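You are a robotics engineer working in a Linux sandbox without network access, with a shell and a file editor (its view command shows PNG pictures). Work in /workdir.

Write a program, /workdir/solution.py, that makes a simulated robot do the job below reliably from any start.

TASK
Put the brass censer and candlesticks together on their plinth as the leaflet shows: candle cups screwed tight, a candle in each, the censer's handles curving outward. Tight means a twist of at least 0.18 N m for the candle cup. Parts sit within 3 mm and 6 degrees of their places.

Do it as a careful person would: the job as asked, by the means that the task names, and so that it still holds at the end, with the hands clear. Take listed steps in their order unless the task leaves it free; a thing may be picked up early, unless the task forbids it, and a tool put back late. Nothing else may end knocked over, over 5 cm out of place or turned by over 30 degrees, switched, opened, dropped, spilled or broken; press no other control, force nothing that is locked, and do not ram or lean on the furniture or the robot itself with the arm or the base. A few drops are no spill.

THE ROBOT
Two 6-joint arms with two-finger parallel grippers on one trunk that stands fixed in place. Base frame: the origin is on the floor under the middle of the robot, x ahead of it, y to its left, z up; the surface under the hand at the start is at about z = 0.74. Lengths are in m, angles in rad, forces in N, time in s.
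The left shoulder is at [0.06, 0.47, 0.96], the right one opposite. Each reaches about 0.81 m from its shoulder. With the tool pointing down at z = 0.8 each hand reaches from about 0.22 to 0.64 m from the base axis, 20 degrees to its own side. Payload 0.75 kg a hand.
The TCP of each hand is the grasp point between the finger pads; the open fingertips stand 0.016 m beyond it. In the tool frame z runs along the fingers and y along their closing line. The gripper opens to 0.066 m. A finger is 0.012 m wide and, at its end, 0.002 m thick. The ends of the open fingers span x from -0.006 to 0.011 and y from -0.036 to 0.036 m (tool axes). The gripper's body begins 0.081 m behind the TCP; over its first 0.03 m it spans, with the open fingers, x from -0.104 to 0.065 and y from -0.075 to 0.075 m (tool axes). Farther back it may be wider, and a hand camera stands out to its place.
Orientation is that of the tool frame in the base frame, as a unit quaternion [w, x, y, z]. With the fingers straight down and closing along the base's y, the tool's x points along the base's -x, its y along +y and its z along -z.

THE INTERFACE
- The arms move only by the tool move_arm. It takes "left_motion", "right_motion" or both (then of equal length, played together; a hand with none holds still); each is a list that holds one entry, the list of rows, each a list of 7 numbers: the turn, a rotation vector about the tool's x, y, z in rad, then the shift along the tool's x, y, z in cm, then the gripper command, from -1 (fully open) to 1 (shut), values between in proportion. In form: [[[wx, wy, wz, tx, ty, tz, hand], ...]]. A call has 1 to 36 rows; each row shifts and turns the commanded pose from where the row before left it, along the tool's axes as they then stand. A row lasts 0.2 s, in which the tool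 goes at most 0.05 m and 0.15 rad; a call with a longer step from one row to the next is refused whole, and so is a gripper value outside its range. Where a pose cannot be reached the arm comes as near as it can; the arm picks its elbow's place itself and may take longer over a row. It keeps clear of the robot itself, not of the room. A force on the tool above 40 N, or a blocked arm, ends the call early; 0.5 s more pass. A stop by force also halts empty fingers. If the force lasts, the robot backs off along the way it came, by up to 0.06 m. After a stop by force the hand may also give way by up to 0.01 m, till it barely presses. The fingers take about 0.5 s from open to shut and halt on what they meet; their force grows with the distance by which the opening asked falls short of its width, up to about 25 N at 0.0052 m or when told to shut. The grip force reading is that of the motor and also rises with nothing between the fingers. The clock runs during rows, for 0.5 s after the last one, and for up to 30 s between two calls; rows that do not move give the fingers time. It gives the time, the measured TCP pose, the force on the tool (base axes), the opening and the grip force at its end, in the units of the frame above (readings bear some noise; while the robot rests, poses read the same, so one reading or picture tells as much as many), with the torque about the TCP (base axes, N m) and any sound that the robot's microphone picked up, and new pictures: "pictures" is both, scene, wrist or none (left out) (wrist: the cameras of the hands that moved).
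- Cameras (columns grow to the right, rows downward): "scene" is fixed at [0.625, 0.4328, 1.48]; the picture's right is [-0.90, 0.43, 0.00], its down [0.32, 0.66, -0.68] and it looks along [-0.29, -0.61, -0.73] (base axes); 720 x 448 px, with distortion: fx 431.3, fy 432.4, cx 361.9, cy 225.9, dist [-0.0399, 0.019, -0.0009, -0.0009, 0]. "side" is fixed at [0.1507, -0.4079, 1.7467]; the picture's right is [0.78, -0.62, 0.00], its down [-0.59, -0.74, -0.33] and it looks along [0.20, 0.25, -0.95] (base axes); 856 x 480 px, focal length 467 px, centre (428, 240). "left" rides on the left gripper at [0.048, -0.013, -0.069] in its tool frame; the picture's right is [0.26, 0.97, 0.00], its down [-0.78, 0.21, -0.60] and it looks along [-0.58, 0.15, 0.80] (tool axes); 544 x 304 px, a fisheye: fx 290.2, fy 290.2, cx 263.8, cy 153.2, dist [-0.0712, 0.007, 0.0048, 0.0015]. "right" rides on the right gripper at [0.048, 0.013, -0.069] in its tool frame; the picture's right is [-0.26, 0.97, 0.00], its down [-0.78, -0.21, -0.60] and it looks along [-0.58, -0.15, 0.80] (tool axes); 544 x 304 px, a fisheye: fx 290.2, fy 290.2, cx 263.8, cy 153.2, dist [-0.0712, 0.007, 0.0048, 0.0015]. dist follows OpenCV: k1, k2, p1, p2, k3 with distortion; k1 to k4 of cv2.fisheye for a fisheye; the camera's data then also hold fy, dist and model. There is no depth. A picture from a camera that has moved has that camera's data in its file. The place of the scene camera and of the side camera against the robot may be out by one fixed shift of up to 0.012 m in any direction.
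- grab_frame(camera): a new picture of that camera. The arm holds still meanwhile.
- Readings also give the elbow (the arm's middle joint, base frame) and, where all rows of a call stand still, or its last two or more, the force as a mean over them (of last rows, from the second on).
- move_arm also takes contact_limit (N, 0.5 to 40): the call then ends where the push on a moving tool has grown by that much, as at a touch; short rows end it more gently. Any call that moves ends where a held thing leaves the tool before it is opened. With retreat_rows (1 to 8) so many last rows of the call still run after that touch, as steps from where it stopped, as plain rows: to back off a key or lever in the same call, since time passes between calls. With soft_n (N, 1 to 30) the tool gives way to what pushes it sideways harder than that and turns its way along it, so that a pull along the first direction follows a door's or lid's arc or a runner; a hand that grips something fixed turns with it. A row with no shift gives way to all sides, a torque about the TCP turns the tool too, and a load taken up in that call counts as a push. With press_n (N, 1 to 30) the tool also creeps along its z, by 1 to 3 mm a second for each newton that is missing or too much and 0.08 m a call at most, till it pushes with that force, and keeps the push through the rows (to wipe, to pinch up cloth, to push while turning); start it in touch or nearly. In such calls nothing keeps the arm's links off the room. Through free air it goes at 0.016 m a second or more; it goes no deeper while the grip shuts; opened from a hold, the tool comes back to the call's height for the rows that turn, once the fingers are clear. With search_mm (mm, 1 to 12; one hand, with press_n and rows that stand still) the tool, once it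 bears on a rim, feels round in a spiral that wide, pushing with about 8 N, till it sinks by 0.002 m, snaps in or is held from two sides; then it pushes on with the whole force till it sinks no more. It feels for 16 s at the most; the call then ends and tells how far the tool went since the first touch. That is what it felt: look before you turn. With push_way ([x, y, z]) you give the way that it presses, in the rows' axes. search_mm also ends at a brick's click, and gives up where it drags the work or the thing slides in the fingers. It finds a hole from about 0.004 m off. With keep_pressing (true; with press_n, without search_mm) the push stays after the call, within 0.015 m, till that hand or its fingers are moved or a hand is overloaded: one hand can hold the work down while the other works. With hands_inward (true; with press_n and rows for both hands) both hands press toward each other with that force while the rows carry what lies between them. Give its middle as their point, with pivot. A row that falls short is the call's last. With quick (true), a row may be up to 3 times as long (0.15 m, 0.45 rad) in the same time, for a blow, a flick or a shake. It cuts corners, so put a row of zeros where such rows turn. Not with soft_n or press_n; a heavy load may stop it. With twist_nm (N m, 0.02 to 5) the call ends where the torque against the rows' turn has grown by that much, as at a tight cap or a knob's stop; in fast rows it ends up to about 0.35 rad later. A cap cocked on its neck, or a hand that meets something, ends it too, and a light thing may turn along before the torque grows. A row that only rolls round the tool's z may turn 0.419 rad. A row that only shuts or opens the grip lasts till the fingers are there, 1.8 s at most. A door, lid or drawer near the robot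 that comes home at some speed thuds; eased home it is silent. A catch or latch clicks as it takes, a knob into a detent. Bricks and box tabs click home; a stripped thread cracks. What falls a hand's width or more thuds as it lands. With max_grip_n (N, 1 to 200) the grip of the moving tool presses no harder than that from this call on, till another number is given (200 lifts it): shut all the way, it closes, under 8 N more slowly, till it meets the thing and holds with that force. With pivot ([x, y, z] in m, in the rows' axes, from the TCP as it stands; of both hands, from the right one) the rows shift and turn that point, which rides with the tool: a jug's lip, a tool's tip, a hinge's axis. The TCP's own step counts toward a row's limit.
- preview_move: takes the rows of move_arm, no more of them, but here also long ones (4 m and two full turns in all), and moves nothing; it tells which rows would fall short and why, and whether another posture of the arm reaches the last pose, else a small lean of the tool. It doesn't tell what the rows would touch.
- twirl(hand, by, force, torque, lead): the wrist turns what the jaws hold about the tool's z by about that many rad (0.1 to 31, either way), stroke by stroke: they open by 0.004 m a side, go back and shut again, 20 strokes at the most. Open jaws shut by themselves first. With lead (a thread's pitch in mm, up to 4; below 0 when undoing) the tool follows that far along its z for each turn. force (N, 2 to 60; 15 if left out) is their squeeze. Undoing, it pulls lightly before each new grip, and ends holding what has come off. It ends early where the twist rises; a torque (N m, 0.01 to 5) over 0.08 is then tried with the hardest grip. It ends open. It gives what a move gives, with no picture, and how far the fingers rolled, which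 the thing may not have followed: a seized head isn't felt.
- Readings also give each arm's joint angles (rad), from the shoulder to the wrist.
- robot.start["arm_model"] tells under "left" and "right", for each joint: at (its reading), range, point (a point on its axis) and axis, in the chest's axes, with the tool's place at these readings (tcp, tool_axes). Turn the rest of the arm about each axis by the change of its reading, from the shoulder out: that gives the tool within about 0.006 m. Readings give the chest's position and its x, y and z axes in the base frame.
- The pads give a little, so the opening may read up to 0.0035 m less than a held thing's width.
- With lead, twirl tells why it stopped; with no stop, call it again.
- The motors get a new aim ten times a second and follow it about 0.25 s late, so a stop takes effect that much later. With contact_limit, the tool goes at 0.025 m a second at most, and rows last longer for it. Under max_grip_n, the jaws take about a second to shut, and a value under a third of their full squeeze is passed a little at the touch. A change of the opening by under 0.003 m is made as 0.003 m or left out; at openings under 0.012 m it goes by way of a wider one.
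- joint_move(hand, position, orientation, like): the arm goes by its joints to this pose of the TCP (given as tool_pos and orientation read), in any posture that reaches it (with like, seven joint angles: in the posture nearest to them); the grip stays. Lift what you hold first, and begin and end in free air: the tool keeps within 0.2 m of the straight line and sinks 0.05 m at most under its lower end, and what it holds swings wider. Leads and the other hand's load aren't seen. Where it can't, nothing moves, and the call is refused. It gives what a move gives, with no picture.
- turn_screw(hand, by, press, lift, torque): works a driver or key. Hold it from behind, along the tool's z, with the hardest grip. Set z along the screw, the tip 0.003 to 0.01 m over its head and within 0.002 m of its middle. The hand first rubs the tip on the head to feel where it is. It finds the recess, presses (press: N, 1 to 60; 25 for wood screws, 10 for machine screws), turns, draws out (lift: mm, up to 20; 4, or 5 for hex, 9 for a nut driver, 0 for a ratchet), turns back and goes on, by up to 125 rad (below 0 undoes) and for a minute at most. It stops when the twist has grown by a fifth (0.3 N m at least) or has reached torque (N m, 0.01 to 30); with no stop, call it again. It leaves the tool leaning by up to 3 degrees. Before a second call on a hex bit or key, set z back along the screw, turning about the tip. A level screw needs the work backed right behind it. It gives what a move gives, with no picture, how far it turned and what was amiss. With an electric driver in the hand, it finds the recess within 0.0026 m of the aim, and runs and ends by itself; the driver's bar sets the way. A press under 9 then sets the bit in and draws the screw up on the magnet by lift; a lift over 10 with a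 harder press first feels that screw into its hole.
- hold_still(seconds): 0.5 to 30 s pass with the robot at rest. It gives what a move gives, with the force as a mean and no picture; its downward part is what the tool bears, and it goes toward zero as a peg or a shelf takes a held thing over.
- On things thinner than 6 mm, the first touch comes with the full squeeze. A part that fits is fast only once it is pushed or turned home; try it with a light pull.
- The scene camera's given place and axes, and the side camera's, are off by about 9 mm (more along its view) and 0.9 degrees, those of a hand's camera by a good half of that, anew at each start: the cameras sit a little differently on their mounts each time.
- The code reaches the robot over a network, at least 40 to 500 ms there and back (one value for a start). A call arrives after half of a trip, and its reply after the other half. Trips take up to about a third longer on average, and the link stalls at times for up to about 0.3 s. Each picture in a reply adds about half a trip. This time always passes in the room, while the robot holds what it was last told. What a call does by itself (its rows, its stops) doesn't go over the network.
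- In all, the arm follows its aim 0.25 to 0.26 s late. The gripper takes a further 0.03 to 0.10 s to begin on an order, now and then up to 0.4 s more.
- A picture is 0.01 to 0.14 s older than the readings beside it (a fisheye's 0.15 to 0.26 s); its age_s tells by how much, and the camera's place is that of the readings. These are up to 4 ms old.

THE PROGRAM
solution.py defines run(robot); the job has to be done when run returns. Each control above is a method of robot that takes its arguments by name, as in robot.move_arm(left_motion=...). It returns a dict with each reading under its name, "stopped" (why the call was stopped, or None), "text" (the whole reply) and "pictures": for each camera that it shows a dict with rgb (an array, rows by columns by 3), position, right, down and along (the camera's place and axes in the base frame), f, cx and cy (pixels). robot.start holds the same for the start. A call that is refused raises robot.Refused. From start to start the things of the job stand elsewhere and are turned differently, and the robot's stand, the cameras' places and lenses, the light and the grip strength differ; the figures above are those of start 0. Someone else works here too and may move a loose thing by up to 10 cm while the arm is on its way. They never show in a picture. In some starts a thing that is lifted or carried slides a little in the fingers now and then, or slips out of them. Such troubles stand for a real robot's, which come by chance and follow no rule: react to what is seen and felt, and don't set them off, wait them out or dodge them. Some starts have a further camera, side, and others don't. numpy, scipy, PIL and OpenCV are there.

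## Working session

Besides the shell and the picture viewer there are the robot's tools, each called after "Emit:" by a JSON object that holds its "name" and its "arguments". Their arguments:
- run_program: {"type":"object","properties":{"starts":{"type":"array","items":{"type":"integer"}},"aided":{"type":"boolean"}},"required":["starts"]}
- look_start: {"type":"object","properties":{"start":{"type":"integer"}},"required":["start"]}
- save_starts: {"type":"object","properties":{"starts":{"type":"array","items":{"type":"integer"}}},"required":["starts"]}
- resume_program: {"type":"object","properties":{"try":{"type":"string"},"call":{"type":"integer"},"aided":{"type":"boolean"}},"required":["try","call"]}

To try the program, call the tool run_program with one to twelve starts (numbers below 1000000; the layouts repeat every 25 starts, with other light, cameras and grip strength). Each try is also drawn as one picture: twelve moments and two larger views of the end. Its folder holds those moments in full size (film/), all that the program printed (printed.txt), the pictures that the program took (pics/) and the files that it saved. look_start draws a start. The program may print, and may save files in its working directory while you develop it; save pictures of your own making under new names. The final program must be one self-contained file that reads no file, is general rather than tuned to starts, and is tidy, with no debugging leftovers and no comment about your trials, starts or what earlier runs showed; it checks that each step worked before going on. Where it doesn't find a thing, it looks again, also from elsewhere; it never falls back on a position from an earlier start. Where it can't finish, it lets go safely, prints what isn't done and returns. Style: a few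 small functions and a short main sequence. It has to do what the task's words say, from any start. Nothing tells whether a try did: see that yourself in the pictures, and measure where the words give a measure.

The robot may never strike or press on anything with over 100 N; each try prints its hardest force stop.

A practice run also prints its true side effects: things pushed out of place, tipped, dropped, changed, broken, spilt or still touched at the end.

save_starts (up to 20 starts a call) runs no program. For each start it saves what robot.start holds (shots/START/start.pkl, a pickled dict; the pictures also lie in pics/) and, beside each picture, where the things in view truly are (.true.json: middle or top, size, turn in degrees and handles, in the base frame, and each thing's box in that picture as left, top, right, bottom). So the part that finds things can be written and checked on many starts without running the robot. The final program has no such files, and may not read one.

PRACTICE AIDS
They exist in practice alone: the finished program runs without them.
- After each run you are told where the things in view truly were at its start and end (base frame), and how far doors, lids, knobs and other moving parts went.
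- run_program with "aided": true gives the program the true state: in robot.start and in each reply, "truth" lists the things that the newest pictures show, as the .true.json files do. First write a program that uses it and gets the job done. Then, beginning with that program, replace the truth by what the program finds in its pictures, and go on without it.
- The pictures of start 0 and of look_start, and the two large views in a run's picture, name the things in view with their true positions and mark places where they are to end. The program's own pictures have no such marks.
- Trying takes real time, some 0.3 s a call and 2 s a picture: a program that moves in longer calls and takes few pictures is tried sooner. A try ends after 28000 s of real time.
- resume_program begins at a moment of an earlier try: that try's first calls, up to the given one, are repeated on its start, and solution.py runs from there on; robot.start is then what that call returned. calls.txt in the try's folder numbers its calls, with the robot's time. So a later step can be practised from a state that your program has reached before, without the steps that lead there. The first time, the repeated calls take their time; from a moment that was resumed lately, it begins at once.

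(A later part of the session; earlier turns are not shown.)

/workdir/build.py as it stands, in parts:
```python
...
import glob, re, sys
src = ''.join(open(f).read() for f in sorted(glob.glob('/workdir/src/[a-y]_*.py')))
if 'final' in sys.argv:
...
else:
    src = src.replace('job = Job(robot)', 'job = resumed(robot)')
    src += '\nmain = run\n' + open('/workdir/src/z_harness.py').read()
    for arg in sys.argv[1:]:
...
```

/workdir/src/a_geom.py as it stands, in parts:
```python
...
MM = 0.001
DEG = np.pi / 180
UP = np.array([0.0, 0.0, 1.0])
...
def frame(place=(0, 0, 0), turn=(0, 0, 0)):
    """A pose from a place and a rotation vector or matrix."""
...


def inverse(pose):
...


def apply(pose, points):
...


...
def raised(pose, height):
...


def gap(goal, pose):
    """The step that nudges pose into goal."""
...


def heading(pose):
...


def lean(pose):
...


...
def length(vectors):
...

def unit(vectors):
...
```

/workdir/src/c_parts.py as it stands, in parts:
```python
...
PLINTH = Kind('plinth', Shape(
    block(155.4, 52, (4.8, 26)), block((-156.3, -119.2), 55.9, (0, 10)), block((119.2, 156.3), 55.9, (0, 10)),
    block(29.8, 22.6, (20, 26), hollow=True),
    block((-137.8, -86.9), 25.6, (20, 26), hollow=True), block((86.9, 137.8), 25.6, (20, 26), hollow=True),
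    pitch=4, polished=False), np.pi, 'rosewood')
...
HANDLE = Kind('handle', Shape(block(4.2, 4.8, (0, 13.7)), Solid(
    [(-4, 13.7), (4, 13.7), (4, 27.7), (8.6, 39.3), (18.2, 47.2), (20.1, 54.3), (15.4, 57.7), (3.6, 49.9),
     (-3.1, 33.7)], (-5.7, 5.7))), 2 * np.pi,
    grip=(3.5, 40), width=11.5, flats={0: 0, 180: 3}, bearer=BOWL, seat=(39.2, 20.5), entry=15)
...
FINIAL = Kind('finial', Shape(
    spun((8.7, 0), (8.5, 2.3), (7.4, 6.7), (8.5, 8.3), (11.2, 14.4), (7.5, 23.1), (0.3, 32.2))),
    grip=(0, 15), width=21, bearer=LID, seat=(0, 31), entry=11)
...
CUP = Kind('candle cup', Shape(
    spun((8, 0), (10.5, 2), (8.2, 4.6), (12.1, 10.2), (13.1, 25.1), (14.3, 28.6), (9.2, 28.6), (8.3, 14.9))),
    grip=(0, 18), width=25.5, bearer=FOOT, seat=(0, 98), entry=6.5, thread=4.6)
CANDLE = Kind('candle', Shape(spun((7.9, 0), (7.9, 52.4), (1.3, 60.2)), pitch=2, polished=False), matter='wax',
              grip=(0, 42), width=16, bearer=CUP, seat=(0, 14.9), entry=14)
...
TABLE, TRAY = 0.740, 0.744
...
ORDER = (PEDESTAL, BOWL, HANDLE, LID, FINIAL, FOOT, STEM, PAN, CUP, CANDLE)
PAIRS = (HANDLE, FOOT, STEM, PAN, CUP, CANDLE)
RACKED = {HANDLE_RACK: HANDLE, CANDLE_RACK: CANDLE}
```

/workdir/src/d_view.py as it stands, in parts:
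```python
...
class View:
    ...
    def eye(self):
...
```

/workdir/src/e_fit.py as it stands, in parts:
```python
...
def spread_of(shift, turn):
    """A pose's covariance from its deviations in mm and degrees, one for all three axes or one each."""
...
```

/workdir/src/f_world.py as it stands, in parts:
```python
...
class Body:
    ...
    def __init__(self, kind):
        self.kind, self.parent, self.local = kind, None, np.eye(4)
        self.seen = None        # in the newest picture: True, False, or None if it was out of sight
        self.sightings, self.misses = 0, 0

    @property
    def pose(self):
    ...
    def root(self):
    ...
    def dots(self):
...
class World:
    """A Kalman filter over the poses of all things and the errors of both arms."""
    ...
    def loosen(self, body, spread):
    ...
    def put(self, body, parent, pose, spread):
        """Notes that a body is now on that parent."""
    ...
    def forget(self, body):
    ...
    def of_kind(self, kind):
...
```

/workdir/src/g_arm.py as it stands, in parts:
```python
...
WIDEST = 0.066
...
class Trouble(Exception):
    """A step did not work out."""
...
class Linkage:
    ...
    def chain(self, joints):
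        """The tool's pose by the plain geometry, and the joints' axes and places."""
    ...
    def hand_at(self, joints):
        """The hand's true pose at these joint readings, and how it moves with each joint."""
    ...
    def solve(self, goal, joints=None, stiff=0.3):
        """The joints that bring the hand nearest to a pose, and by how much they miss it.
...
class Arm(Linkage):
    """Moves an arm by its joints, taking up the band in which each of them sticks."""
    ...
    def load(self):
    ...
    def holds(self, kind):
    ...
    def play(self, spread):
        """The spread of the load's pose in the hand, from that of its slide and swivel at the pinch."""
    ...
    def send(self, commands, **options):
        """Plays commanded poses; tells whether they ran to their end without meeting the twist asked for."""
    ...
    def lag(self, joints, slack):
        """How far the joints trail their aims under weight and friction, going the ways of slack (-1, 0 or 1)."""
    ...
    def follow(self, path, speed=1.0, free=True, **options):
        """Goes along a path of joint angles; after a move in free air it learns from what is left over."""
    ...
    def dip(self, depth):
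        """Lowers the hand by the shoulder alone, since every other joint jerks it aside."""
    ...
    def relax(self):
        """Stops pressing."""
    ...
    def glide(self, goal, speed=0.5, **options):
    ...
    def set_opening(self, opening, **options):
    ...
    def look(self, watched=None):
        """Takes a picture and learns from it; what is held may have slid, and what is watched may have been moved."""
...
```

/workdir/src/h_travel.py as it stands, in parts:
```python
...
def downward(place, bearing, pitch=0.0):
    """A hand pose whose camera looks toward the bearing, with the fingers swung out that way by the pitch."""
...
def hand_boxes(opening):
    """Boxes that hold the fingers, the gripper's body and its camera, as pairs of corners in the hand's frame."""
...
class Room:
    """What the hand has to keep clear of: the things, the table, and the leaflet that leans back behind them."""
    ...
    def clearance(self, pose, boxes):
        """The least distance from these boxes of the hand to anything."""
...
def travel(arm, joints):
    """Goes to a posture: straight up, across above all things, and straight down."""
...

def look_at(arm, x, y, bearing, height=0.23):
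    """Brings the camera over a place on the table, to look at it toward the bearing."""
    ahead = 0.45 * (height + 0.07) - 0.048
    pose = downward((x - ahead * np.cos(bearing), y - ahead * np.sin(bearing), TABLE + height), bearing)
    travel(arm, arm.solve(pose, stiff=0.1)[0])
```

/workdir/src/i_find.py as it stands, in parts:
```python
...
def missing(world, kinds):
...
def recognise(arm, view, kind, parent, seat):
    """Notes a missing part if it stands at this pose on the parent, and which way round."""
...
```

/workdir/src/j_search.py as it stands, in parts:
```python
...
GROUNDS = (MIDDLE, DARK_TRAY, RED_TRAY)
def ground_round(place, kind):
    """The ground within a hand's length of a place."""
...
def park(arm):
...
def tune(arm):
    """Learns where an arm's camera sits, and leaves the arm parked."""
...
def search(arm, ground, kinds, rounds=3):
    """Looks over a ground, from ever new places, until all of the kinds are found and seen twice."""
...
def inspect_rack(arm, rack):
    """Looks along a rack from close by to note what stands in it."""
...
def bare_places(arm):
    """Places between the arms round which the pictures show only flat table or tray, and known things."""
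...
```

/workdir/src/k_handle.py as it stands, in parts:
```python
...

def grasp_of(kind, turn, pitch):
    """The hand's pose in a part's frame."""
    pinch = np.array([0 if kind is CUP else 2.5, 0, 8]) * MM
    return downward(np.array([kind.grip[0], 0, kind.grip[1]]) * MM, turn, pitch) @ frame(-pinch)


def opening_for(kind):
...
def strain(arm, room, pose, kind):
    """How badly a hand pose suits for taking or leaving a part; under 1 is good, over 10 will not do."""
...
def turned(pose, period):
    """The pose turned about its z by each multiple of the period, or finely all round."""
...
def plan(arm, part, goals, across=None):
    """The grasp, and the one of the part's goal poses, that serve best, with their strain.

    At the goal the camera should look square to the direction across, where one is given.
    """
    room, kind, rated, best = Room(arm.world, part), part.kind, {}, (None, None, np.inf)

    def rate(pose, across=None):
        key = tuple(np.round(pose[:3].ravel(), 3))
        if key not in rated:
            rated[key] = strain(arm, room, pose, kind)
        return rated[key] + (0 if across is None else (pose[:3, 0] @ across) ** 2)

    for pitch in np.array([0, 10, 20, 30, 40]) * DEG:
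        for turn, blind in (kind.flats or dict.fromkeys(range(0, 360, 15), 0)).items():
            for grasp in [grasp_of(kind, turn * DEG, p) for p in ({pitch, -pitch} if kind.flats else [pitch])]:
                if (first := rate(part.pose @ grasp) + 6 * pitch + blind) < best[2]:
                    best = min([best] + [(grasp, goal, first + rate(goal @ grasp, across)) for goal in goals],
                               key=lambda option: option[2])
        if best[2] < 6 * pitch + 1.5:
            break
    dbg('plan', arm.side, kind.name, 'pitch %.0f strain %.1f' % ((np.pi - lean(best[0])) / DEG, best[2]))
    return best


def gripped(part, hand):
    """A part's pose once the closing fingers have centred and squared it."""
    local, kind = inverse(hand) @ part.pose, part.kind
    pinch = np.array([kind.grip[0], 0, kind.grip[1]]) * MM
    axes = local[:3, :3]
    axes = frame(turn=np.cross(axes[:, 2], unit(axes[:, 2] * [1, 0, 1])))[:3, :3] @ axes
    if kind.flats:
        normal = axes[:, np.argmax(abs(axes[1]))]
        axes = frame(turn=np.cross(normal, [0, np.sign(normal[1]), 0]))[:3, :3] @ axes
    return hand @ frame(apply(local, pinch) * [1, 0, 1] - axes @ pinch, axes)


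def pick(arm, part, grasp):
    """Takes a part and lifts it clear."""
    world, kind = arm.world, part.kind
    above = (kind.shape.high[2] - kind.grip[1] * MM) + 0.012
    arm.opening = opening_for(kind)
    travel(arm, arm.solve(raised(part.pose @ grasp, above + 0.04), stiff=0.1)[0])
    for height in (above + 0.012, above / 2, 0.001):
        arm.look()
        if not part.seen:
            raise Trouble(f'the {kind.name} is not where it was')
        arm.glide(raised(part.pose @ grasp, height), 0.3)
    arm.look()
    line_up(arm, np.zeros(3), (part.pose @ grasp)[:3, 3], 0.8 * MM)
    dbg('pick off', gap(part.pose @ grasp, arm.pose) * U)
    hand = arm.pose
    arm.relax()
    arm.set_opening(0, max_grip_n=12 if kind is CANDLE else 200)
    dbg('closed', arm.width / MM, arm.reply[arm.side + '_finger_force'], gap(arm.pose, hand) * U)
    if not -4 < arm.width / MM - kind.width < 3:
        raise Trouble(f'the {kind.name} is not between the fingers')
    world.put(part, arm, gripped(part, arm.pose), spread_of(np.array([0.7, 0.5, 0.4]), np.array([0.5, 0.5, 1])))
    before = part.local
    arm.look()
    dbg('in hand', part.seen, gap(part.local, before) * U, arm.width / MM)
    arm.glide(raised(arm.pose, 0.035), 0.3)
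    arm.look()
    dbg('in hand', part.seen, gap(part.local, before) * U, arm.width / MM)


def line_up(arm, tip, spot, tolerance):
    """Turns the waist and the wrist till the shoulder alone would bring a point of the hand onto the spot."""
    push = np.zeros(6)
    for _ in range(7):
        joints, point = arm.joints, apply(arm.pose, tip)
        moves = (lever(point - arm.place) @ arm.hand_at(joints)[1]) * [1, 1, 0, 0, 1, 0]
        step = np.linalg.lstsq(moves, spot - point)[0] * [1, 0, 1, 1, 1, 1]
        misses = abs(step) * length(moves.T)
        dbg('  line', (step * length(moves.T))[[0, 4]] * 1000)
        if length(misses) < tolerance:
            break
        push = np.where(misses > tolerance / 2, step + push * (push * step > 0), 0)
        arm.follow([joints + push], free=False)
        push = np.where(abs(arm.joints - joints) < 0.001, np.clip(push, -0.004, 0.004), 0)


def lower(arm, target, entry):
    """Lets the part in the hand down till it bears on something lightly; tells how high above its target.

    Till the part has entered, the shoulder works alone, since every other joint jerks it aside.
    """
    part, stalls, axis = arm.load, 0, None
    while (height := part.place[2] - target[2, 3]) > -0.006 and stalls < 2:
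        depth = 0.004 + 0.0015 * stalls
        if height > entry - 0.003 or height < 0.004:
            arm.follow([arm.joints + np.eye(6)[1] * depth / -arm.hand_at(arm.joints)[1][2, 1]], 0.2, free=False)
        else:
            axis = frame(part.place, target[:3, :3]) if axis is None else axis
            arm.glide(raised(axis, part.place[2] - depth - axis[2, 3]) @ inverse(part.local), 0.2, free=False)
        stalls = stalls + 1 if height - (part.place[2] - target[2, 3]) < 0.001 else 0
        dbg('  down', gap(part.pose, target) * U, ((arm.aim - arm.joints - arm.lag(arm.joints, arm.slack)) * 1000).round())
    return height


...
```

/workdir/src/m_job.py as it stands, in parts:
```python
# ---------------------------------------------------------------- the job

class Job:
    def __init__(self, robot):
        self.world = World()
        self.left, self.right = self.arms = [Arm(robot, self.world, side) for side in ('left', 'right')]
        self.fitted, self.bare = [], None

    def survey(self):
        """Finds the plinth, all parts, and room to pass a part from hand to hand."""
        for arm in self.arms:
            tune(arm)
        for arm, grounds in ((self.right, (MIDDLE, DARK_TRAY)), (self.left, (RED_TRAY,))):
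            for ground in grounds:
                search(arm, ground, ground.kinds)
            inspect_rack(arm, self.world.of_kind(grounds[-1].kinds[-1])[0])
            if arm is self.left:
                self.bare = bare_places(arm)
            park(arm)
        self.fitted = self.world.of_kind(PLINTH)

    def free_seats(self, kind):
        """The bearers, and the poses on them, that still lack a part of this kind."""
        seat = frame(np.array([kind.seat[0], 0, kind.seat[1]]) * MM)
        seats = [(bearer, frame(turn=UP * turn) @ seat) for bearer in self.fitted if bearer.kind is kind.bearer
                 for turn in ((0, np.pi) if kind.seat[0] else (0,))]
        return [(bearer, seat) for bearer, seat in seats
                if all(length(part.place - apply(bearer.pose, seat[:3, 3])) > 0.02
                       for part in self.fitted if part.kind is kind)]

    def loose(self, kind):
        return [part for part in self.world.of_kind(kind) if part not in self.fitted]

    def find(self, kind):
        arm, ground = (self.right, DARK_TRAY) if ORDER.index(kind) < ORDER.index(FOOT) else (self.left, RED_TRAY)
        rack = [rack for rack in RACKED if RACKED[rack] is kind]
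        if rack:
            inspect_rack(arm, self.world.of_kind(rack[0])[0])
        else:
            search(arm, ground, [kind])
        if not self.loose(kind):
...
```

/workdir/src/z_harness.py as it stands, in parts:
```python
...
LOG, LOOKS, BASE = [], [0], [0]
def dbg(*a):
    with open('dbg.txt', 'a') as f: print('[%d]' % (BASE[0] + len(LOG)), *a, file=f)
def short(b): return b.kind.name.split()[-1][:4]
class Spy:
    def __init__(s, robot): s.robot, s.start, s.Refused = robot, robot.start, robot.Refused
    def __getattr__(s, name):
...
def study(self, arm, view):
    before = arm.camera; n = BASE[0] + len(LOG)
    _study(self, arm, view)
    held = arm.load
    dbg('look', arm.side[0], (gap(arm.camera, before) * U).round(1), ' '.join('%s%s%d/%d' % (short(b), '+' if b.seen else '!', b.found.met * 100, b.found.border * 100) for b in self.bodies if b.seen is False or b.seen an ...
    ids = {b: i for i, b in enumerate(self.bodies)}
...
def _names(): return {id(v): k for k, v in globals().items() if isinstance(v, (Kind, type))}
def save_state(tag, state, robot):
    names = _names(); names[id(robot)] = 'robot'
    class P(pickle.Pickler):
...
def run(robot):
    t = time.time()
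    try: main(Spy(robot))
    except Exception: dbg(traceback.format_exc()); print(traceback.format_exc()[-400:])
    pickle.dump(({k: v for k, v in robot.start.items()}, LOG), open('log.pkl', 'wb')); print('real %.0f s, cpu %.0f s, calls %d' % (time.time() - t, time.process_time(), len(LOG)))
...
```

```bash
cd /workdir && python - <<'E'
s=open('/workdir/src/k_handle.py').read()
i=s.index('def pick(');j=s.index('def line_up(');k=s.index('def lower(')
head,line=s[:i],s[j:k]
head=head.replace('''def grasp_of(kind, turn, pitch):
    """The hand's pose in a part's frame."""
    pinch = np.array([0 if kind is CUP else 2.5, 0, 8]) * MM
    return downward(np.array([kind.grip[0], 0, kind.grip[1]]) * MM, turn, pitch) @ frame(-pinch)
''','''def fingertip(kind):
    """The point of the hand that is to meet a part's pinch; for a cup it lies on the wrist's axis."""
    return np.array([0 if kind.thread else 2.5, 0, 8]) * MM


def grasp_of(kind, turn, pitch):
    """The hand's pose in a part's frame."""
    return downward(kind.pinch, turn, pitch) @ frame(-fingertip(kind))
''')
head=head.replace("np.array([0, 10, 20, 30, 40]) * DEG","np.array([0, 7, 14, 21, 30, 40]) * DEG")
head=head.replace("""    pinch = np.array([kind.grip[0], 0, kind.grip[1]]) * MM
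    axes = local""","    axes = local").replace("apply(local, pinch) * [1, 0, 1] - axes @ pinch","apply(local, kind.pinch) * [1, 0, 1] - axes @ kind.pinch")
head=head.replace('''"""The grasp, and the one of the part's goal poses, that serve best, with their strain.''','''"""The grasp, and the one of the part's goal poses, that serve best, with their strain.''')
open('/workdir/src/k_handle.py','w').write(head+line+'''def headroom(part):
    """How far a part stands above its pinch."""
    return part.dots[:, 2].max() - apply(part.pose, part.kind.pinch)[2]


def approach(arm, part, grasp):
    """Brings the open fingers down round a part, looking at it on the way."""
    above, arm.opening = headroom(part) + 0.012, opening_for(part.kind)
    travel(arm, arm.solve(raised(part.pose @ grasp, above + 0.04), stiff=0.1)[0])
    for allowed, height in ((0, above + 0.012), (1, above / 2), (1, 0.001)):
        arm.look(part)
        if not part.seen and (part.misses > allowed or not allowed):
            arm.world.forget(part)
            raise Trouble(f'the {part.kind.name} is not where it was')
        arm.glide(raised(part.pose @ grasp, height), 0.3)


def seize(arm, part):
    """Centres the open fingers on a part and shuts them."""
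    kind = part.kind
    arm.look()
    line_up(arm, fingertip(kind), apply(part.pose, kind.pinch), 0.8 * MM)
    dbg('pick off', (apply(arm.pose, fingertip(kind)) - apply(part.pose, kind.pinch)) * 1000)
    arm.relax()
    arm.set_opening(0, max_grip_n=12 if kind is CANDLE else 200)
    dbg('closed', round(arm.width / MM, 1), arm.reply[arm.side + '_finger_force'])
    if not arm.holds(kind):
        arm.world.forget(part)
        raise Trouble(f'the {kind.name} is not between the fingers')


def pick(arm, part, grasp):
    """Takes a part and lifts it clear."""
    approach(arm, part, grasp)
    seize(arm, part)
    part.origin = part.parent, part.local
    arm.world.put(part, arm, gripped(part, arm.pose), spread_of((0.7, 0.5, 0.4), (0.5, 0.5, 1)))
    before = part.local  # dbg
    arm.look()
    arm.glide(raised(arm.pose, 0.035), 0.3)
    arm.look()
    dbg('in hand', part.seen, gap(part.local, before) * U, round(arm.width / MM, 1))


def lower(arm, target, entry):
    """Lets the part in the hand down till it bears on something lightly; tells how high above its target."""
    part, stalls, axis = arm.load, 0, None
    while (height := part.place[2] - target[2, 3]) > -0.006 and stalls < 2:
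        depth = 0.004 + 0.0015 * stalls
        if height > entry - 0.003 or height < 0.004:
            arm.dip(depth)
        else:
            axis = frame(part.place, target[:3, :3]) if axis is None else axis
            arm.glide(raised(axis, part.place[2] - depth - axis[2, 3]) @ inverse(part.local), 0.2, free=False)
        stalls = stalls + 1 if height - (part.place[2] - target[2, 3]) < 0.001 else 0
        dbg('  down', gap(part.pose, target) * U, ((arm.aim - arm.joints - arm.lag(arm.joints, arm.slack)) * 1000).round())
    arm.relax()
    arm.world.loosen(part, arm.play(spread_of((0.2, 0.1, 0.2), (0.1, 0.5, 0.2))))
    return height


def insert(arm, parent, seat):
    """Brings the part in the hand onto its seat, a pose on the parent, trying again a little aside where it catches."""
    part = arm.load
    entry = part.kind.entry * MM if parent else 0.005

    def target(height=0.0):
        return raised(parent.pose @ seat if parent else seat, height)

    def hand(height):
        return target(height) @ inverse(part.local)

    back = frame(unit(hand(0)[:3, 0] * [1, 1, 0]) * -0.015)
    travel(arm, arm.solve(back @ hand(entry + 0.04), stiff=0.1)[0])
    for height in (0.022, 0.012):
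        arm.look(parent)
        if parent and not (parent.seen or parent.root.seen):
            raise Trouble(f'the {parent.kind.name} is not where it was')
        arm.glide(hand(entry + height), 0.3)
    for attempt in range(14):
        aside = frame(turn=UP * 2.4 * attempt)[:3, 0] * 0.5 * MM * np.sqrt(max(0, attempt - 1))
        arm.look()
        arm.glide(frame(aside) @ hand(entry + 0.005), 0.3)
        if parent:
            arm.look()
            line_up(arm, part.local[:3, 3], target(entry)[:3, 3] + aside, 0.5 * MM)
        height = lower(arm, target(), entry if parent else -np.inf)
        arm.look()
        dbg('lowered', part.kind.name, attempt, gap(part.pose, target()) * U)
        if not parent or height < 0.003:
            return
        arm.glide(hand(entry + 0.012), 0.3, free=False)
        arm.world.loosen(parent, spread_of((0.2, 0.2, 0), (0, 0, 0.1)))
    raise Trouble(f'the {part.kind.name} does not go in')


def release(arm, part, parent):
    """Lets go of a part, draws the hand off upward and looks whether the part has stayed."""
    world = arm.world
    world.put(part, parent, part.pose, spread_of(0.7, 1))
    arm.set_opening(opening_for(part.kind))
    arm.look()
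    for step in ((0, 0, headroom(part) + 0.035), unit(arm.pose[:3, 0] * [1, 1, 0]) * -0.02 + UP * 0.015):
        arm.glide(frame(step) @ arm.pose, 0.4)
        arm.look()
        if part.seen:
            return
    if part.seen is False:
        world.forget(part)
        raise Trouble(f'the {part.kind.name} has not stayed where it was put')


def set_down(arm, parent, pose):
    """Leaves the part in the hand in its rack or on the table."""
    part = arm.load
    insert(arm, parent, pose)
    release(arm, part, parent)
    arm.world.put(part, parent, frame(part.place, UP * heading(part.pose)), spread_of(0.7, (0.2, 0.2, 1)))


''')
open('/workdir/src/l_screw.py','w').write('''# ---------------------------------------------------------------- screwing

TIGHT = 0.18            # N m
WRIST_FRICTION = 0.06   # N m


def arc(arm, cup, way):
    """The joint path on which the hand goes on round a cup's axis, clockwise (1) or back (-1), as far as is free."""
    room, boxes, path = Room(arm.world, cup), hand_boxes(opening_for(CUP)), [arm.joints]
    for angle in way * np.arange(0.1, 2.95, 0.1):
        if lean(arm.pose) > np.pi - 4 * DEG:
            pose = arm.hand_at(arm.joints + np.eye(6)[5] * angle)[0]
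        else:
            pose = frame(cup.place, -UP * angle) @ frame(-cup.place) @ arm.pose
        joints, miss = arm.solve(pose, path[-1])
        if miss > 0.3 * MM or room.clearance(pose, boxes) < 2 * MM:
            break
        path.append(joints)
    return path[1:] if len(path) > 2 else []


def firm(arm):
    """Turns the wrist on in small steps; tells whether the twist of a tight cup was met."""
    for _ in range(20):
        arm.aim = arm.aim + np.eye(6)[5] * 0.008
        arm.send([arm.chain(arm.aim)[0]] * 3)
        dbg('  firm', round(arm.twist, 3), round(arm.joints[5], 3), round(arm.width / MM, 1))
        if arm.twist > TIGHT + WRIST_FRICTION + 0.04:
            break
    return arm.twist > TIGHT + WRIST_FRICTION


def regrip(arm, cup):
    """Opens the fingers, goes back round the cup and takes it anew."""
    arm.relax()
    arm.set_opening(opening_for(CUP))
    arm.world.loosen(cup, spread_of((0.2, 0.2, 1), 0.2))
    while path := arc(arm, cup, -1):
        arm.follow(path)
    sunk = apply(cup.pose, CUP.pinch)[2] - apply(arm.pose, fingertip(CUP))[2]
    if abs(sunk) > 2.5 * MM:
        arm.glide(raised(arm.pose, sunk), 0.3)
    seize(arm, cup)


def tighten(arm, cup, foot):
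    """Screws down the cup between the fingers, stroke by stroke, till it is tight."""
    arm.world.put(cup, foot, cup.pose, spread_of(0.5, 0.5))
    turns, caught = 0, False
    for _ in range(30):
        arm.dip(0.004)
        if caught and firm(arm):
            return arm.relax()
        caught = False
        while not caught and (path := arc(arm, cup, 1)):
            caught = not arm.follow(path, free=False, twist_nm=0.12) or arm.twist > 0.15
            turns += len(path) * 0.1 / (2 * np.pi)
            dbg('stroke %.1f turns' % turns, caught, round(arm.twist, 2), round(arm.width / MM, 1), arm.joints, cup.local[:3, 3] * 1000)
        if turns > 9:
            break
        regrip(arm, cup)
    raise Trouble('the candle cup does not get tight')


''')
open('/workdir/src/m_job.py','w').write('''# ---------------------------------------------------------------- the job

def lies_at(part, goals):
    """Whether a part is at one of these poses, or screwed down from there."""
    off = min((gap(part.pose, goal) for goal in goals), key=lambda off: length(off[3:]))
    off[2] -= np.clip(off[2], -part.kind.thread * MM, 0)
    return length(off[:3]) < 4 * MM and length(off[3:]) < 12 * DEG


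class Job:
    def __init__(self, robot):
        self.world = World()
        self.left, self.right = self.arms = [Arm(robot, self.world, side) for side in ('left', 'right')]
        self.fitted, self.bare = [], None

    def take_turn(self, side):
        """Parks the other arm and gives the one of this side."""
        park(self.left if side == 'right' else self.right)
        return getattr(self, side)

    def free_hands(self):
        """Puts back what a hand still holds, and opens fingers that are shut."""
        for arm in self.arms:
            if arm.load:
                set_down(arm, *arm.load.origin)
            elif arm.opening == 0:
                arm.set_opening(min(WIDEST, max(arm.width + 0.016, 0.04)))

    def survey(self):
        """Finds the plinth, all parts, and room to pass a part from hand to hand."""
        for arm in self.arms:
            if not arm.tuned:
                tune(arm)
        for plinth in self.world.of_kind(PLINTH):
            self.world.forget(plinth)
        for ground in GROUNDS:
            if missing(self.world, ground.kinds):
                search(self.take_turn(ground.side), ground, ground.kinds)
            for rack in [body for body in self.world.bodies if body.kind in RACKED and body.kind in ground.kinds]:
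                inspect_rack(self.take_turn(ground.side), rack)
        if self.bare is None:
            self.bare = bare_places(self.take_turn('left'))
        if missing(self.world, [PLINTH]):
            raise Trouble('cannot find the plinth')

    def free_seats(self, kind):
        """The bearers, and the poses on them, that still lack a part of this kind."""
        seat = frame(np.array([kind.seat[0], 0, kind.seat[1]]) * MM)
        seats = [(bearer, frame(turn=UP * turn) @ seat) for bearer in self.world.of_kind(PLINTH) + self.fitted
                 if bearer.kind is kind.bearer for turn in ((0, np.pi) if kind.seat[0] else (0,))]
        return [(bearer, seat) for bearer, seat in seats
                if all(length(part.place - apply(bearer.pose, seat[:3, 3])) > 0.02
                       for part in self.fitted if part.kind is kind)]

    def find(self, kind, bearer, seat):
        """Looks for a missing part: on its seat, in its rack, round where it was last, then everywhere."""
        world, last = self.world, self.world.lost.get(kind)
        if last is not None and length((last - apply(bearer.pose, seat[:3, 3]))[:2]) < 0.03:
            recognise(self.right, self.view_of(last, 0), kind, bearer, seat)
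        racks = [rack for rack in RACKED if RACKED[rack] is kind]
        grounds = sorted(GROUNDS, key=lambda ground: not {kind, *racks} & set(ground.kinds))
        for ground in ([] if last is None else [ground_round(last, kind)]) + grounds:
            for rack in [body for body in world.bodies if body.kind in racks]:
                if missing(world, [kind]):
                    inspect_rack(self.take_turn(grounds[0].side), rack)
            if missing(world, [kind]):
                search(self.take_turn(ground.side), ground, missing(world, racks) or [kind], 1 + (ground is grounds[0]))
        if missing(world, [kind]):
            raise Trouble(f'cannot find the {kind.name}')

    def view_of(self, place, turn):
        """The right hand looks at a place over the plinth from close by."""
        arm = self.take_turn('right')
        bearing = np.arctan2(*(place - arm.shoulder)[1::-1]) + turn
        look_at(arm, *place[:2], bearing, 0.11, place[2])
        return arm.look()

    def spot_for(self, part):
        """A bare place on the table, away from other things, that both hands reach well."""
        room = KDTree(Room(self.world, part).dots[:, :2]).query(self.bare[:, :2])[0]
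        stretch = np.max([length(self.bare - arm.shoulder) for arm in self.arms], 0)
        return self.bare[np.argmin(stretch + 3 * np.maximum(0.06 - room, 0))]

    def fetch(self, part, goals, across):
        """The right hand takes a part, which the left passes over if need be; tells the goal that it suits."""
        grasp, goal, cost = plan(self.right, part, goals, across)
        spot = self.spot_for(part)
        far = length(part.place - self.right.shoulder) > length(spot - self.right.shoulder) + 0.03
        if far and part.place[1] > -0.15 and (cost > 3 or lean(grasp) < np.pi - 0.1):
            grasp, goal, _ = plan(self.left, part, turned(frame(spot, UP * heading(part.pose)), 0))
            pick(self.take_turn('left'), part, grasp)
            set_down(self.left, None, goal)
            grasp, goal, cost = plan(self.right, part, goals, across)
        if cost > 20:
            raise Trouble(f'cannot reach the {part.kind.name} or its place')
        pick(self.take_turn('right'), part, grasp)
        return goal

    def fit_one(self, kind, bearer, seat):
        """Brings a loose part of the kind to its seat."""
        world, arm = self.world, self.right
        if missing(world, [kind]):
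            self.find(kind, bearer, seat)
        for body in world.bodies:
            if body.parent is None:
                world.loosen(body, spread_of((1, 1, 0), (0, 0, 0.4)))
        goals = turned(bearer.pose @ seat, kind.period)
        part = min((part for part in world.of_kind(kind) if part not in self.fitted),
                   key=lambda part: (not lies_at(part, goals), length(part.place - arm.shoulder)))
        if not lies_at(part, goals):
            around = [inverse(bearer.pose) @ goal for goal in goals]
            goal = self.fetch(part, goals, bearer.pose[:3, 0] if bearer.kind is PLINTH else None)
            insert(arm, bearer, next(pose for pose, other in zip(around, goals) if other is goal))
        elif kind.thread:
            approach(self.take_turn('right'), part, plan(arm, part, [part.pose])[0])
            seize(arm, part)
        if kind.thread:
            tighten(arm, part, bearer)
        if arm.opening == 0:
            release(arm, part, bearer)
        dbg('left', kind.name, part.seen, gap(part.pose, bearer.pose @ seat)[:3] * 1000, round(lean(part.pose) / DEG, 1))
        if not lies_at(part, turned(bearer.pose @ seat, kind.period)):
            raise Trouble(f'the {kind.name} does not sit in its place')
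        place = [*part.place[:2], apply(bearer.pose, seat[:3, 3])[2] - kind.thread * MM]
        world.put(part, bearer, frame(place, UP * heading(part.pose)), spread_of(0.7, (0.2, 0.2, 1)))
        self.fitted.append(part)

    def check(self):
        """Looks whether the topmost parts are still in place, as they can be only if all is sound below."""
        for part in [part for part in self.fitted if part.kind in (HANDLE, FINIAL, CANDLE)]:
            if not any(self.view_of(part.place, turn * DEG) and part.seen for turn in (0, 50, -50)):
                self.fitted.remove(part)
                self.world.forget(part)
                raise Trouble(f'the {part.kind.name} is no longer in its place')

    def work(self):
        """Does what is still to be done."""
        self.free_hands()
        if not self.fitted:
            self.survey()
        for kind in ORDER:
            while seats := self.free_seats(kind):
                save_state(kind.name, self)  # dbg
                self.fit_one(kind, *seats[0])
        self.check()

    def leave(self):
        """Lets go of all and takes the hands away."""
        for arm in self.arms:
            if arm.load:
                set_down(arm, None, frame(self.spot_for(arm.load), UP * heading(arm.load.pose)))
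        self.free_hands()
        for arm in self.arms:
            park(arm)


def succeeds(step, robot):
    try:
        step()
    except (Trouble, robot.Refused) as trouble:
        print(trouble)
        dbg('TROUBLE', trouble)
        return False
    return True


def run(robot):
    job, failures = Job(robot), []
    while not (done := succeeds(job.work, robot)) and failures.count(len(job.fitted)) < 3:
        failures.append(len(job.fitted))
    any(succeeds(job.leave, robot) for _ in range(3))
    if not done:
        lacking = [kind.name for kind in ORDER if sum(part.kind is kind for part in job.fitted) < 1 + (kind in PAIRS)]
        print('Not done:', ', '.join(lacking) or 'the last check')
''')
def sub(p,a,b,n=1):
    p='/workdir/src/'+p;s=open(p).read();assert s.count(a)>=1,(p,a);open(p,'w').write(s.replace(a,b) if n==0 else s.replace(a,b,n))
sub('f_world.py',"        self.sightings, self.misses = 0, 0\n","        self.sightings, self.misses = 0, 0\n        self.origin = None      # its parent and pose before it was last picked up\n")
sub('h_travel.py','''def look_at(arm, x, y, bearing, height=0.23):
    """Brings the camera over a place on the table, to look at it toward the bearing."""''','''def look_at(arm, x, y, bearing, height=0.23, level=TABLE):
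    """Brings the hand to a height over a place, to look at it toward the bearing."""''')
sub('h_travel.py',"TABLE + height), bearing)","level + height), bearing)")
sub('z_harness.py',"""def save_state(tag, state, robot):
    names = _names(); names[id(robot)] = 'robot'""","""def save_state(tag, state):
    names = _names(); names[id(state.left.robot)] = 'robot'""")
sub('z_harness.py',"'%s%s%d/%d' % (short(b)","'%s%s%d/%d' % (short(b)")
sub('z_harness.py',"def short(b): return b.kind.name.split()[-1][:4]","def short(b): return b.kind.name.split()[-1][:4]\nimport builtins\ndef print(*a, **k): builtins.print(*a, **k) if 'file' in k else builtins.print('[%d]' % (BASE[0] + len(LOG)), *[str(x)[:90] for x in a])")
sub('z_harness.py',"print(traceback.format_exc()[-400:])","builtins.print(traceback.format_exc()[-400:])")
E
sed -i "s/src.replace('job = Job(robot)', 'job = resumed(robot)')/src.replace('job, failures = Job(robot)', 'job, failures = resumed(robot)')/" build.py; python build.py && timeout 550 python tmp/fake.py 0; tail -5 /tmp/fake/dbg.txt
```

```text
1737 lines
[167] cannot find the plinth
[308] cannot find the plinth
[445] cannot find the plinth
[580] cannot find the plinth
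[583] Not done: pedestal, bowl, handle, lid, finial, candlestick foot, stem, drip pan, candle cup, candle
[583] real 264 s, cpu 352 s, calls 583
[580] match candle cup [420.55 104.25] 0.51
[580] match candle rack [354.05  36.04] 0.55
[580] match candle rack [353.58  36.23] 0.55
[580] TROUBLE cannot find the plinth
[580] travel height 0.979
```

```bash
cd /workdir && (timeout 40 python tmp/fake.py 0 & sleep 35; ps -o rss,cmd -C python; free -m; wait)
```

```text
  RSS CMD
               total        used        free      shared  buff/cache   available
Mem:            3984         404        3513          13         288        3580
Swap:              0           0           0
```

Emit:
{"name": "run_program", "arguments": {"starts": [1,3,10,17]}}

```text
start 1: the program ran to its end; ended at 2775 s after 1494 calls; force stops 0; side effects: none; picture: runs/019_start1/film.png
truly, at the start (base frame, m): rosewood plinth middle [0.427, -0.261, 0.753], turned 134.0 degrees; candlestick foot middle [0.275, 0.115, 0.796], turned -90.0 degrees; candlestick stem middle [0.45, 0.14, 0.772], turned -90.0 degrees; drip pan middle [0.358, 0.115, 0.75], turned -90.0 degrees; red candle middle [0.498, 0.09, 0.777], turned -90.0 degrees; candlestick foot middle [0.275, 0.005, 0.796], turned -90.0 degrees; candlestick stem middle [0.45, -0.02, 0.772], turned -90.0 degrees; drip pan middle [0.358, 0.005, 0.75], turned -90.0 degrees; red candle middle [0.498, 0.03, 0.777], turned -90.0 degrees; censer pedestal middle [0.279, -0.505, 0.767], turned -90.0 degrees; censer bowl middle [0.349, -0.6, 0.769], turned -90.0 degrees; censer handle middle [0.369, -0.498, 0.776], turned -90.0 degrees; censer handle middle [0.429, -0.498, 0.776], turned -90.0 degrees; censer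 lid middle [0.471, -0.627, 0.765], turned -147.0 degrees; lotus bud finial middle [0.292, -0.597, 0.76], turned 73.0 degrees; candle cup middle [0.435, 0.085, 0.758], turned -90.0 degrees
truly, at the end (base frame, m): rosewood plinth middle [0.427, -0.26, 0.753], turned 134.0 degrees; candlestick foot middle [0.505, -0.342, 0.812], turned -137.0 degrees; candlestick stem middle [0.505, -0.341, 0.815], turned -55.0 degrees; drip pan middle [0.505, -0.341, 0.849], turned -169.0 degrees; red candle middle [0.497, 0.088, 0.777], turned -90.0 degrees; candlestick foot middle [0.35, -0.179, 0.812], turned -46.0 degrees; candlestick stem middle [0.35, -0.179, 0.815], turned -18.0 degrees; drip pan middle [0.35, -0.179, 0.849], turned -62.0 degrees; red candle middle [0.406, -0.069, 0.748], turned 90.0 degrees; censer pedestal middle [0.427, -0.26, 0.783], turned -46.0 degrees; censer bowl middle [0.427, -0.261, 0.819], turned -46.0 degrees; censer handle middle [0.393, -0.226, 0.844], turned 134.0 degrees; censer handle middle [0.459, -0.295, 0.844], turned -46.0 degrees; censer lid middle [0.426, -0.261, 0.859], turned -88.0 degrees; lotus bud finial middle [0.426, -0.262, 0.885], turned 146.0 degrees; candle cup middle [0.505, -0.342, 0.867], turned 154.0 degrees
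[742] the drip pan is not where it was
[1033] the right arm was stopped in row 14 (right hand): the held thing left the tool; the comman
[1396] the candle has not stayed where it was put
[1426] the candle is not where it was
[1459] the candle is not where it was
[1491] the candle is not where it was
[1494] Not done: candle
[1494] real 3295 s, cpu 94 s, calls 1494

start 3: the program ran to its end; ended at 2299 s after 1423 calls; force stops 0; side effects: none; picture: runs/019_start3/film.png
truly, at the start (base frame, m): rosewood plinth middle [0.425, -0.189, 0.753], turned -79.0 degrees; candlestick foot middle [0.375, 0.165, 0.796], turned -90.0 degrees; candlestick stem middle [0.55, 0.19, 0.772], turned -90.0 degrees; drip pan middle [0.458, 0.165, 0.75], turned -90.0 degrees; red candle middle [0.598, 0.14, 0.777], turned -90.0 degrees; candlestick foot middle [0.375, 0.055, 0.796], turned -90.0 degrees; candlestick stem middle [0.55, 0.03, 0.772], turned -90.0 degrees; drip pan middle [0.458, 0.055, 0.75], turned -90.0 degrees; red candle middle [0.598, 0.08, 0.777], turned -90.0 degrees; censer pedestal middle [0.364, -0.465, 0.767], turned -74.0 degrees; censer bowl middle [0.358, -0.62, 0.769], turned -74.0 degrees; censer handle middle [0.439, -0.458, 0.776], turned -86.0 degrees; censer handle middle [0.499, -0.453, 0.776], turned -86.0 degrees; censer lid middle [0.503, -0.525, 0.765], turned 10.0 degrees; lotus bud finial middle [0.485, -0.62, 0.76], turned 96.0 degrees; candle cup middle [0.535, 0.135, 0.758], turned -90.0 degrees
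truly, at the end (base frame, m): rosewood plinth middle [0.425, -0.19, 0.753], turned -79.0 degrees; candlestick foot middle [0.447, -0.299, 0.812], turned -79.0 degrees; candlestick stem middle [0.447, -0.299, 0.815], turned -12.0 degrees; drip pan middle [0.447, -0.299, 0.849], turned -97.0 degrees; red candle middle [0.593, 0.143, 0.777], turned -85.0 degrees; candlestick foot middle [0.403, -0.079, 0.812], turned -169.0 degrees; candlestick stem middle [0.402, -0.079, 0.815], turned 179.0 degrees; drip pan middle [0.403, -0.079, 0.849], turned -87.0 degrees; red candle middle [0.59, 0.083, 0.777], turned -82.0 degrees; censer pedestal middle [0.425, -0.19, 0.783], turned -79.0 degrees; censer bowl middle [0.425, -0.19, 0.819], turned -77.0 degrees; censer handle middle [0.414, -0.143, 0.844], turned 103.0 degrees; censer handle middle [0.436, -0.236, 0.844], turned -77.0 degrees; censer lid middle [0.424, -0.19, 0.859], turned 57.0 degrees; lotus bud finial middle [0.424, -0.189, 0.885], turned 135.0 degrees; candle cup middle [0.529, 0.141, 0.758], turned -92.0 degrees
[512] the lid does not go in
[1136] the drip pan is not where it was
[1188] the drip pan has left the fingers
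[1258] the candlestick foot is not where it was
[1404] the candle cup is not between the fingers
[1413] the candle cup is not where it was
[1420] the candle cup is not where it was
[1423] Not done: candle cup, candle
[1423] real 2676 s, cpu 99 s, calls 1423

start 10: the program ran to its end; ended at 2338 s after 1355 calls; force stops 0; side effects: none; picture: runs/019_start10/film.png
truly, at the start (base frame, m): rosewood plinth middle [0.519, -0.242, 0.753], turned 4.0 degrees; candlestick foot middle [0.375, 0.165, 0.796], turned -90.0 degrees; candlestick stem middle [0.55, 0.19, 0.772], turned -90.0 degrees; drip pan middle [0.458, 0.165, 0.75], turned -90.0 degrees; red candle middle [0.598, 0.14, 0.777], turned -90.0 degrees; candlestick foot middle [0.375, 0.055, 0.796], turned -90.0 degrees; candlestick stem middle [0.55, 0.03, 0.772], turned -90.0 degrees; drip pan middle [0.458, 0.055, 0.75], turned -90.0 degrees; red candle middle [0.598, 0.08, 0.777], turned -90.0 degrees; censer pedestal middle [0.368, -0.474, 0.767], turned -86.0 degrees; censer bowl middle [0.372, -0.621, 0.769], turned 77.0 degrees; censer handle middle [0.457, -0.461, 0.776], turned -86.0 degrees; censer handle middle [0.517, -0.457, 0.776], turned -86.0 degrees; censer lid middle [0.532, -0.599, 0.765], turned 2.0 degrees; lotus bud finial middle [0.517, -0.504, 0.76], turned -139.0 degrees; candle cup middle [0.535, 0.135, 0.758], turned -90.0 degrees
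truly, at the end (base frame, m): rosewood plinth middle [0.518, -0.242, 0.753], turned 4.0 degrees; candlestick foot middle [0.63, -0.236, 0.812], turned -86.0 degrees; candlestick stem middle [0.63, -0.236, 0.815], turned -155.0 degrees; drip pan middle [0.63, -0.235, 0.849], turned -162.0 degrees; red candle middle [0.593, 0.141, 0.777], turned -90.0 degrees; candlestick foot middle [0.407, -0.25, 0.812], turned 3.0 degrees; candlestick stem middle [0.406, -0.25, 0.815], turned -162.0 degrees; drip pan middle [0.406, -0.25, 0.849], turned -177.0 degrees; red candle middle [0.593, 0.081, 0.777], turned -90.0 degrees; censer pedestal middle [0.518, -0.243, 0.783], turned 4.0 degrees; censer bowl middle [0.518, -0.243, 0.819], turned -175.0 degrees; censer handle middle [0.47, -0.247, 0.844], turned -175.0 degrees; censer handle middle [0.565, -0.239, 0.844], turned 5.0 degrees; censer lid middle [0.517, -0.243, 0.859], turned 39.0 degrees; lotus bud finial middle [0.517, -0.243, 0.885], turned -56.0 degrees; candle cup middle [0.339, -0.067, 0.754], turned -156.0 degrees
[1219] the candlestick foot is not where it was
[1259] the candlestick foot is not where it was
[1296] the candlestick foot is not where it was
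[1334] the candlestick foot is not where it was
[1355] Not done: candle cup, candle
[1355] real 2589 s, cpu 97 s, calls 1355

start 17: the program ran to its end; ended at 708 s after 333 calls; force stops 0; side effects: none; picture: runs/019_start17/film.png
truly, at the start (base frame, m): rosewood plinth middle [0.424, -0.211, 0.753], turned 52.0 degrees; candlestick foot middle [0.325, 0.165, 0.796], turned -90.0 degrees; candlestick stem middle [0.5, 0.19, 0.772], turned -90.0 degrees; drip pan middle [0.408, 0.165, 0.75], turned -90.0 degrees; red candle middle [0.548, 0.14, 0.777], turned -90.0 degrees; candlestick foot middle [0.325, 0.055, 0.796], turned -90.0 degrees; candlestick stem middle [0.5, 0.03, 0.772], turned -90.0 degrees; drip pan middle [0.408, 0.055, 0.75], turned -90.0 degrees; red candle middle [0.548, 0.08, 0.777], turned -90.0 degrees; censer pedestal middle [0.334, -0.464, 0.767], turned -90.0 degrees; censer bowl middle [0.396, -0.586, 0.769], turned 53.0 degrees; censer handle middle [0.423, -0.456, 0.776], turned -90.0 degrees; censer handle middle [0.483, -0.456, 0.776], turned -90.0 degrees; censer lid middle [0.507, -0.523, 0.765], turned -148.0 degrees; lotus bud finial middle [0.301, -0.56, 0.76], turned -152.0 degrees; candle cup middle [0.485, 0.135, 0.758], turned -90.0 degrees
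truly, at the end (base frame, m): rosewood plinth middle [0.424, -0.212, 0.753], turned 52.0 degrees; candlestick foot middle [0.325, 0.165, 0.796], turned -90.0 degrees; candlestick stem middle [0.5, 0.19, 0.772], turned -90.0 degrees; drip pan middle [0.408, 0.165, 0.75], turned -90.0 degrees; red candle middle [0.548, 0.14, 0.777], turned -90.0 degrees; candlestick foot middle [0.325, 0.055, 0.796], turned -90.0 degrees; candlestick stem middle [0.5, 0.03, 0.772], turned -90.0 degrees; drip pan middle [0.408, 0.055, 0.75], turned -90.0 degrees; red candle middle [0.548, 0.08, 0.777], turned -90.0 degrees; censer pedestal middle [0.423, -0.212, 0.783], turned -128.0 degrees; censer bowl middle [0.422, -0.212, 0.819], turned 53.0 degrees; censer handle middle [0.451, -0.173, 0.844], turned 53.0 degrees; censer handle middle [0.478, -0.478, 0.757], turned 88.0 degrees; censer lid middle [0.507, -0.523, 0.765], turned -148.0 degrees; lotus bud finial middle [0.301, -0.56, 0.76], turned -152.0 degrees; candle cup middle [0.485, 0.135, 0.758], turned -90.0 degrees
[137] the bowl has left the fingers
[244] the handle has left the fingers
[277] the handle is not between the fingers
[306] the handle is not where it was
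[330] the handle is not where it was
[333] Not done: handle, lid, finial, candlestick foot, stem, drip pan, candle cup, candle
[333] real 547 s, cpu 29 s, calls 333
```

```bash
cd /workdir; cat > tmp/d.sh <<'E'
#!/bin/bash
# d.sh run(_start) from to [exclude regex]
awk -v a=${2:-0} -v b=${3:-99999} '{n=$1; gsub(/[\[\]]/,"",n); if (n+0>=a && n+0<=b || $1 !~ /^\[/) print}' /workdir/runs/$1/dbg.txt | grep -v "match\|travel h" | grep -v "${4:-XXXX}" | sed -E 's/ +/ /g; s/\[ /[/g; s/([0-9]\.[0-9])[0-9]+/\1/g' | cut -c1-130
E
cat > tmp/sum.py <<'E'
import sys,re,glob
for f in sorted(glob.glob(f'/workdir/runs/{sys.argv[1]}*/dbg.txt')):
    out=[];att=''
    for l in open(f):
        n=l.split()[0] if l.split() else ''
        if m:=re.search(r'lowered (.*?) (\d+) \[',l): att=m[2]
        elif m:=re.search(r'\] left (.*?) (True|False|None)',l): out.append(m[1].split()[-1][:4]+att+('' if m[2]=='True' else '?'))
        elif 'MOVED' in l: out.append('~'+re.search(r'MOVED (.*?) \[',l)[1].split()[-1][:4]+n)
        elif 'TROUBLE' in l: out.append('!'+n)
        elif 'SOUND' in l: out.append('SOUND'+n)
    print(f.split('/')[-2],' '.join(out))
E
python tmp/sum.py 019; grep -h MOVED runs/019*/dbg.txt | sed -E 's/ +/ /g; s/([0-9]\.[0-9])[0-9]+/\1/g' | head -50
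```

```text
019_start1 pede0 bowl0 hand0 hand0 ~lid[298] lid0 fini0? foot0 foot0 stem1 stem0 pan0 ![742] pan4 ![1033] cup0? cup0? ~cand[1286] ~cand[1333] ~cand[1380] ![1396] ![1426] ![1459] ![1491]
019_start10 pede1 bowl0 hand0 hand0 lid0 fini0? foot0 foot1 ~stem[595] stem1 stem3 pan2 pan0 cup0? ![1219] ![1259] ![1296] ![1334]
019_start17 pede0 ![137] ~bowl[166] bowl0 hand0 ![244] ~hand[269] ~hand[271] ![277] ~hand[302] ~hand[304] ![306] ![330]
019_start3 ~pede[92] ~pede[96] pede0 bowl0 hand0 hand1 ~lid[293] ![512] lid0 fini0? foot0 foot2 stem0 ~stem[933] stem1 pan0 ![1136] ~pan[1166] ![1188] pan0 ![1258] ![1404] ![1413] ![1420]
[298] MOVED lid [-0.0 -0.4 0.9 -3.9 3.7 0.2] 59
[1286] MOVED candle [ 1.8 -1.8 6.5 -2.0 -1.9 -0.0] 36
[1333] MOVED candle [ 3.2 1.9 -2.6 1.3 -2.1 -0.1] 43
[1380] MOVED candle [-0.5 -0.7 -5.6 -0.1 0.0 0. ] 73
[595] MOVED stem [-1.1 -0.7 -0.2 -2.2 3.8 -0.1] 53
[166] MOVED bowl [-0.8 -0.1 -6.2 -0.0 0.8 0. ] 96
[269] MOVED handle [ 1.9 3.3 -3.0 2.0 1.3 20.3 ] 136
[271] MOVED handle [-3.5 -5.7 -5.9 0.5 1.2 5.7] 28
[302] MOVED handle [ 4.7 7.0 2.2 0.6 0.3 11.7] 54
[304] MOVED handle [-4.2 -8.5 -3.9 0.6 1.2 14.4] 186
[92] MOVED pedestal [ 2.2 0.2 0.7 0.3 -4.0 0.2] 68
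[96] MOVED pedestal [-2.2 -0.2 -0.9 -0.4 4.3 -0.2] 69
[293] MOVED lid [-1.4 -1.0 1.3 -4.1 5.8 -0.6] 151
[933] MOVED stem [ 0.2 0.2 3.3 2.0 -4.6 0.1] 43
[1166] MOVED drip pan [ 5.3 9.0 -0.5 -0.5 -0.2 0.2] 79
```

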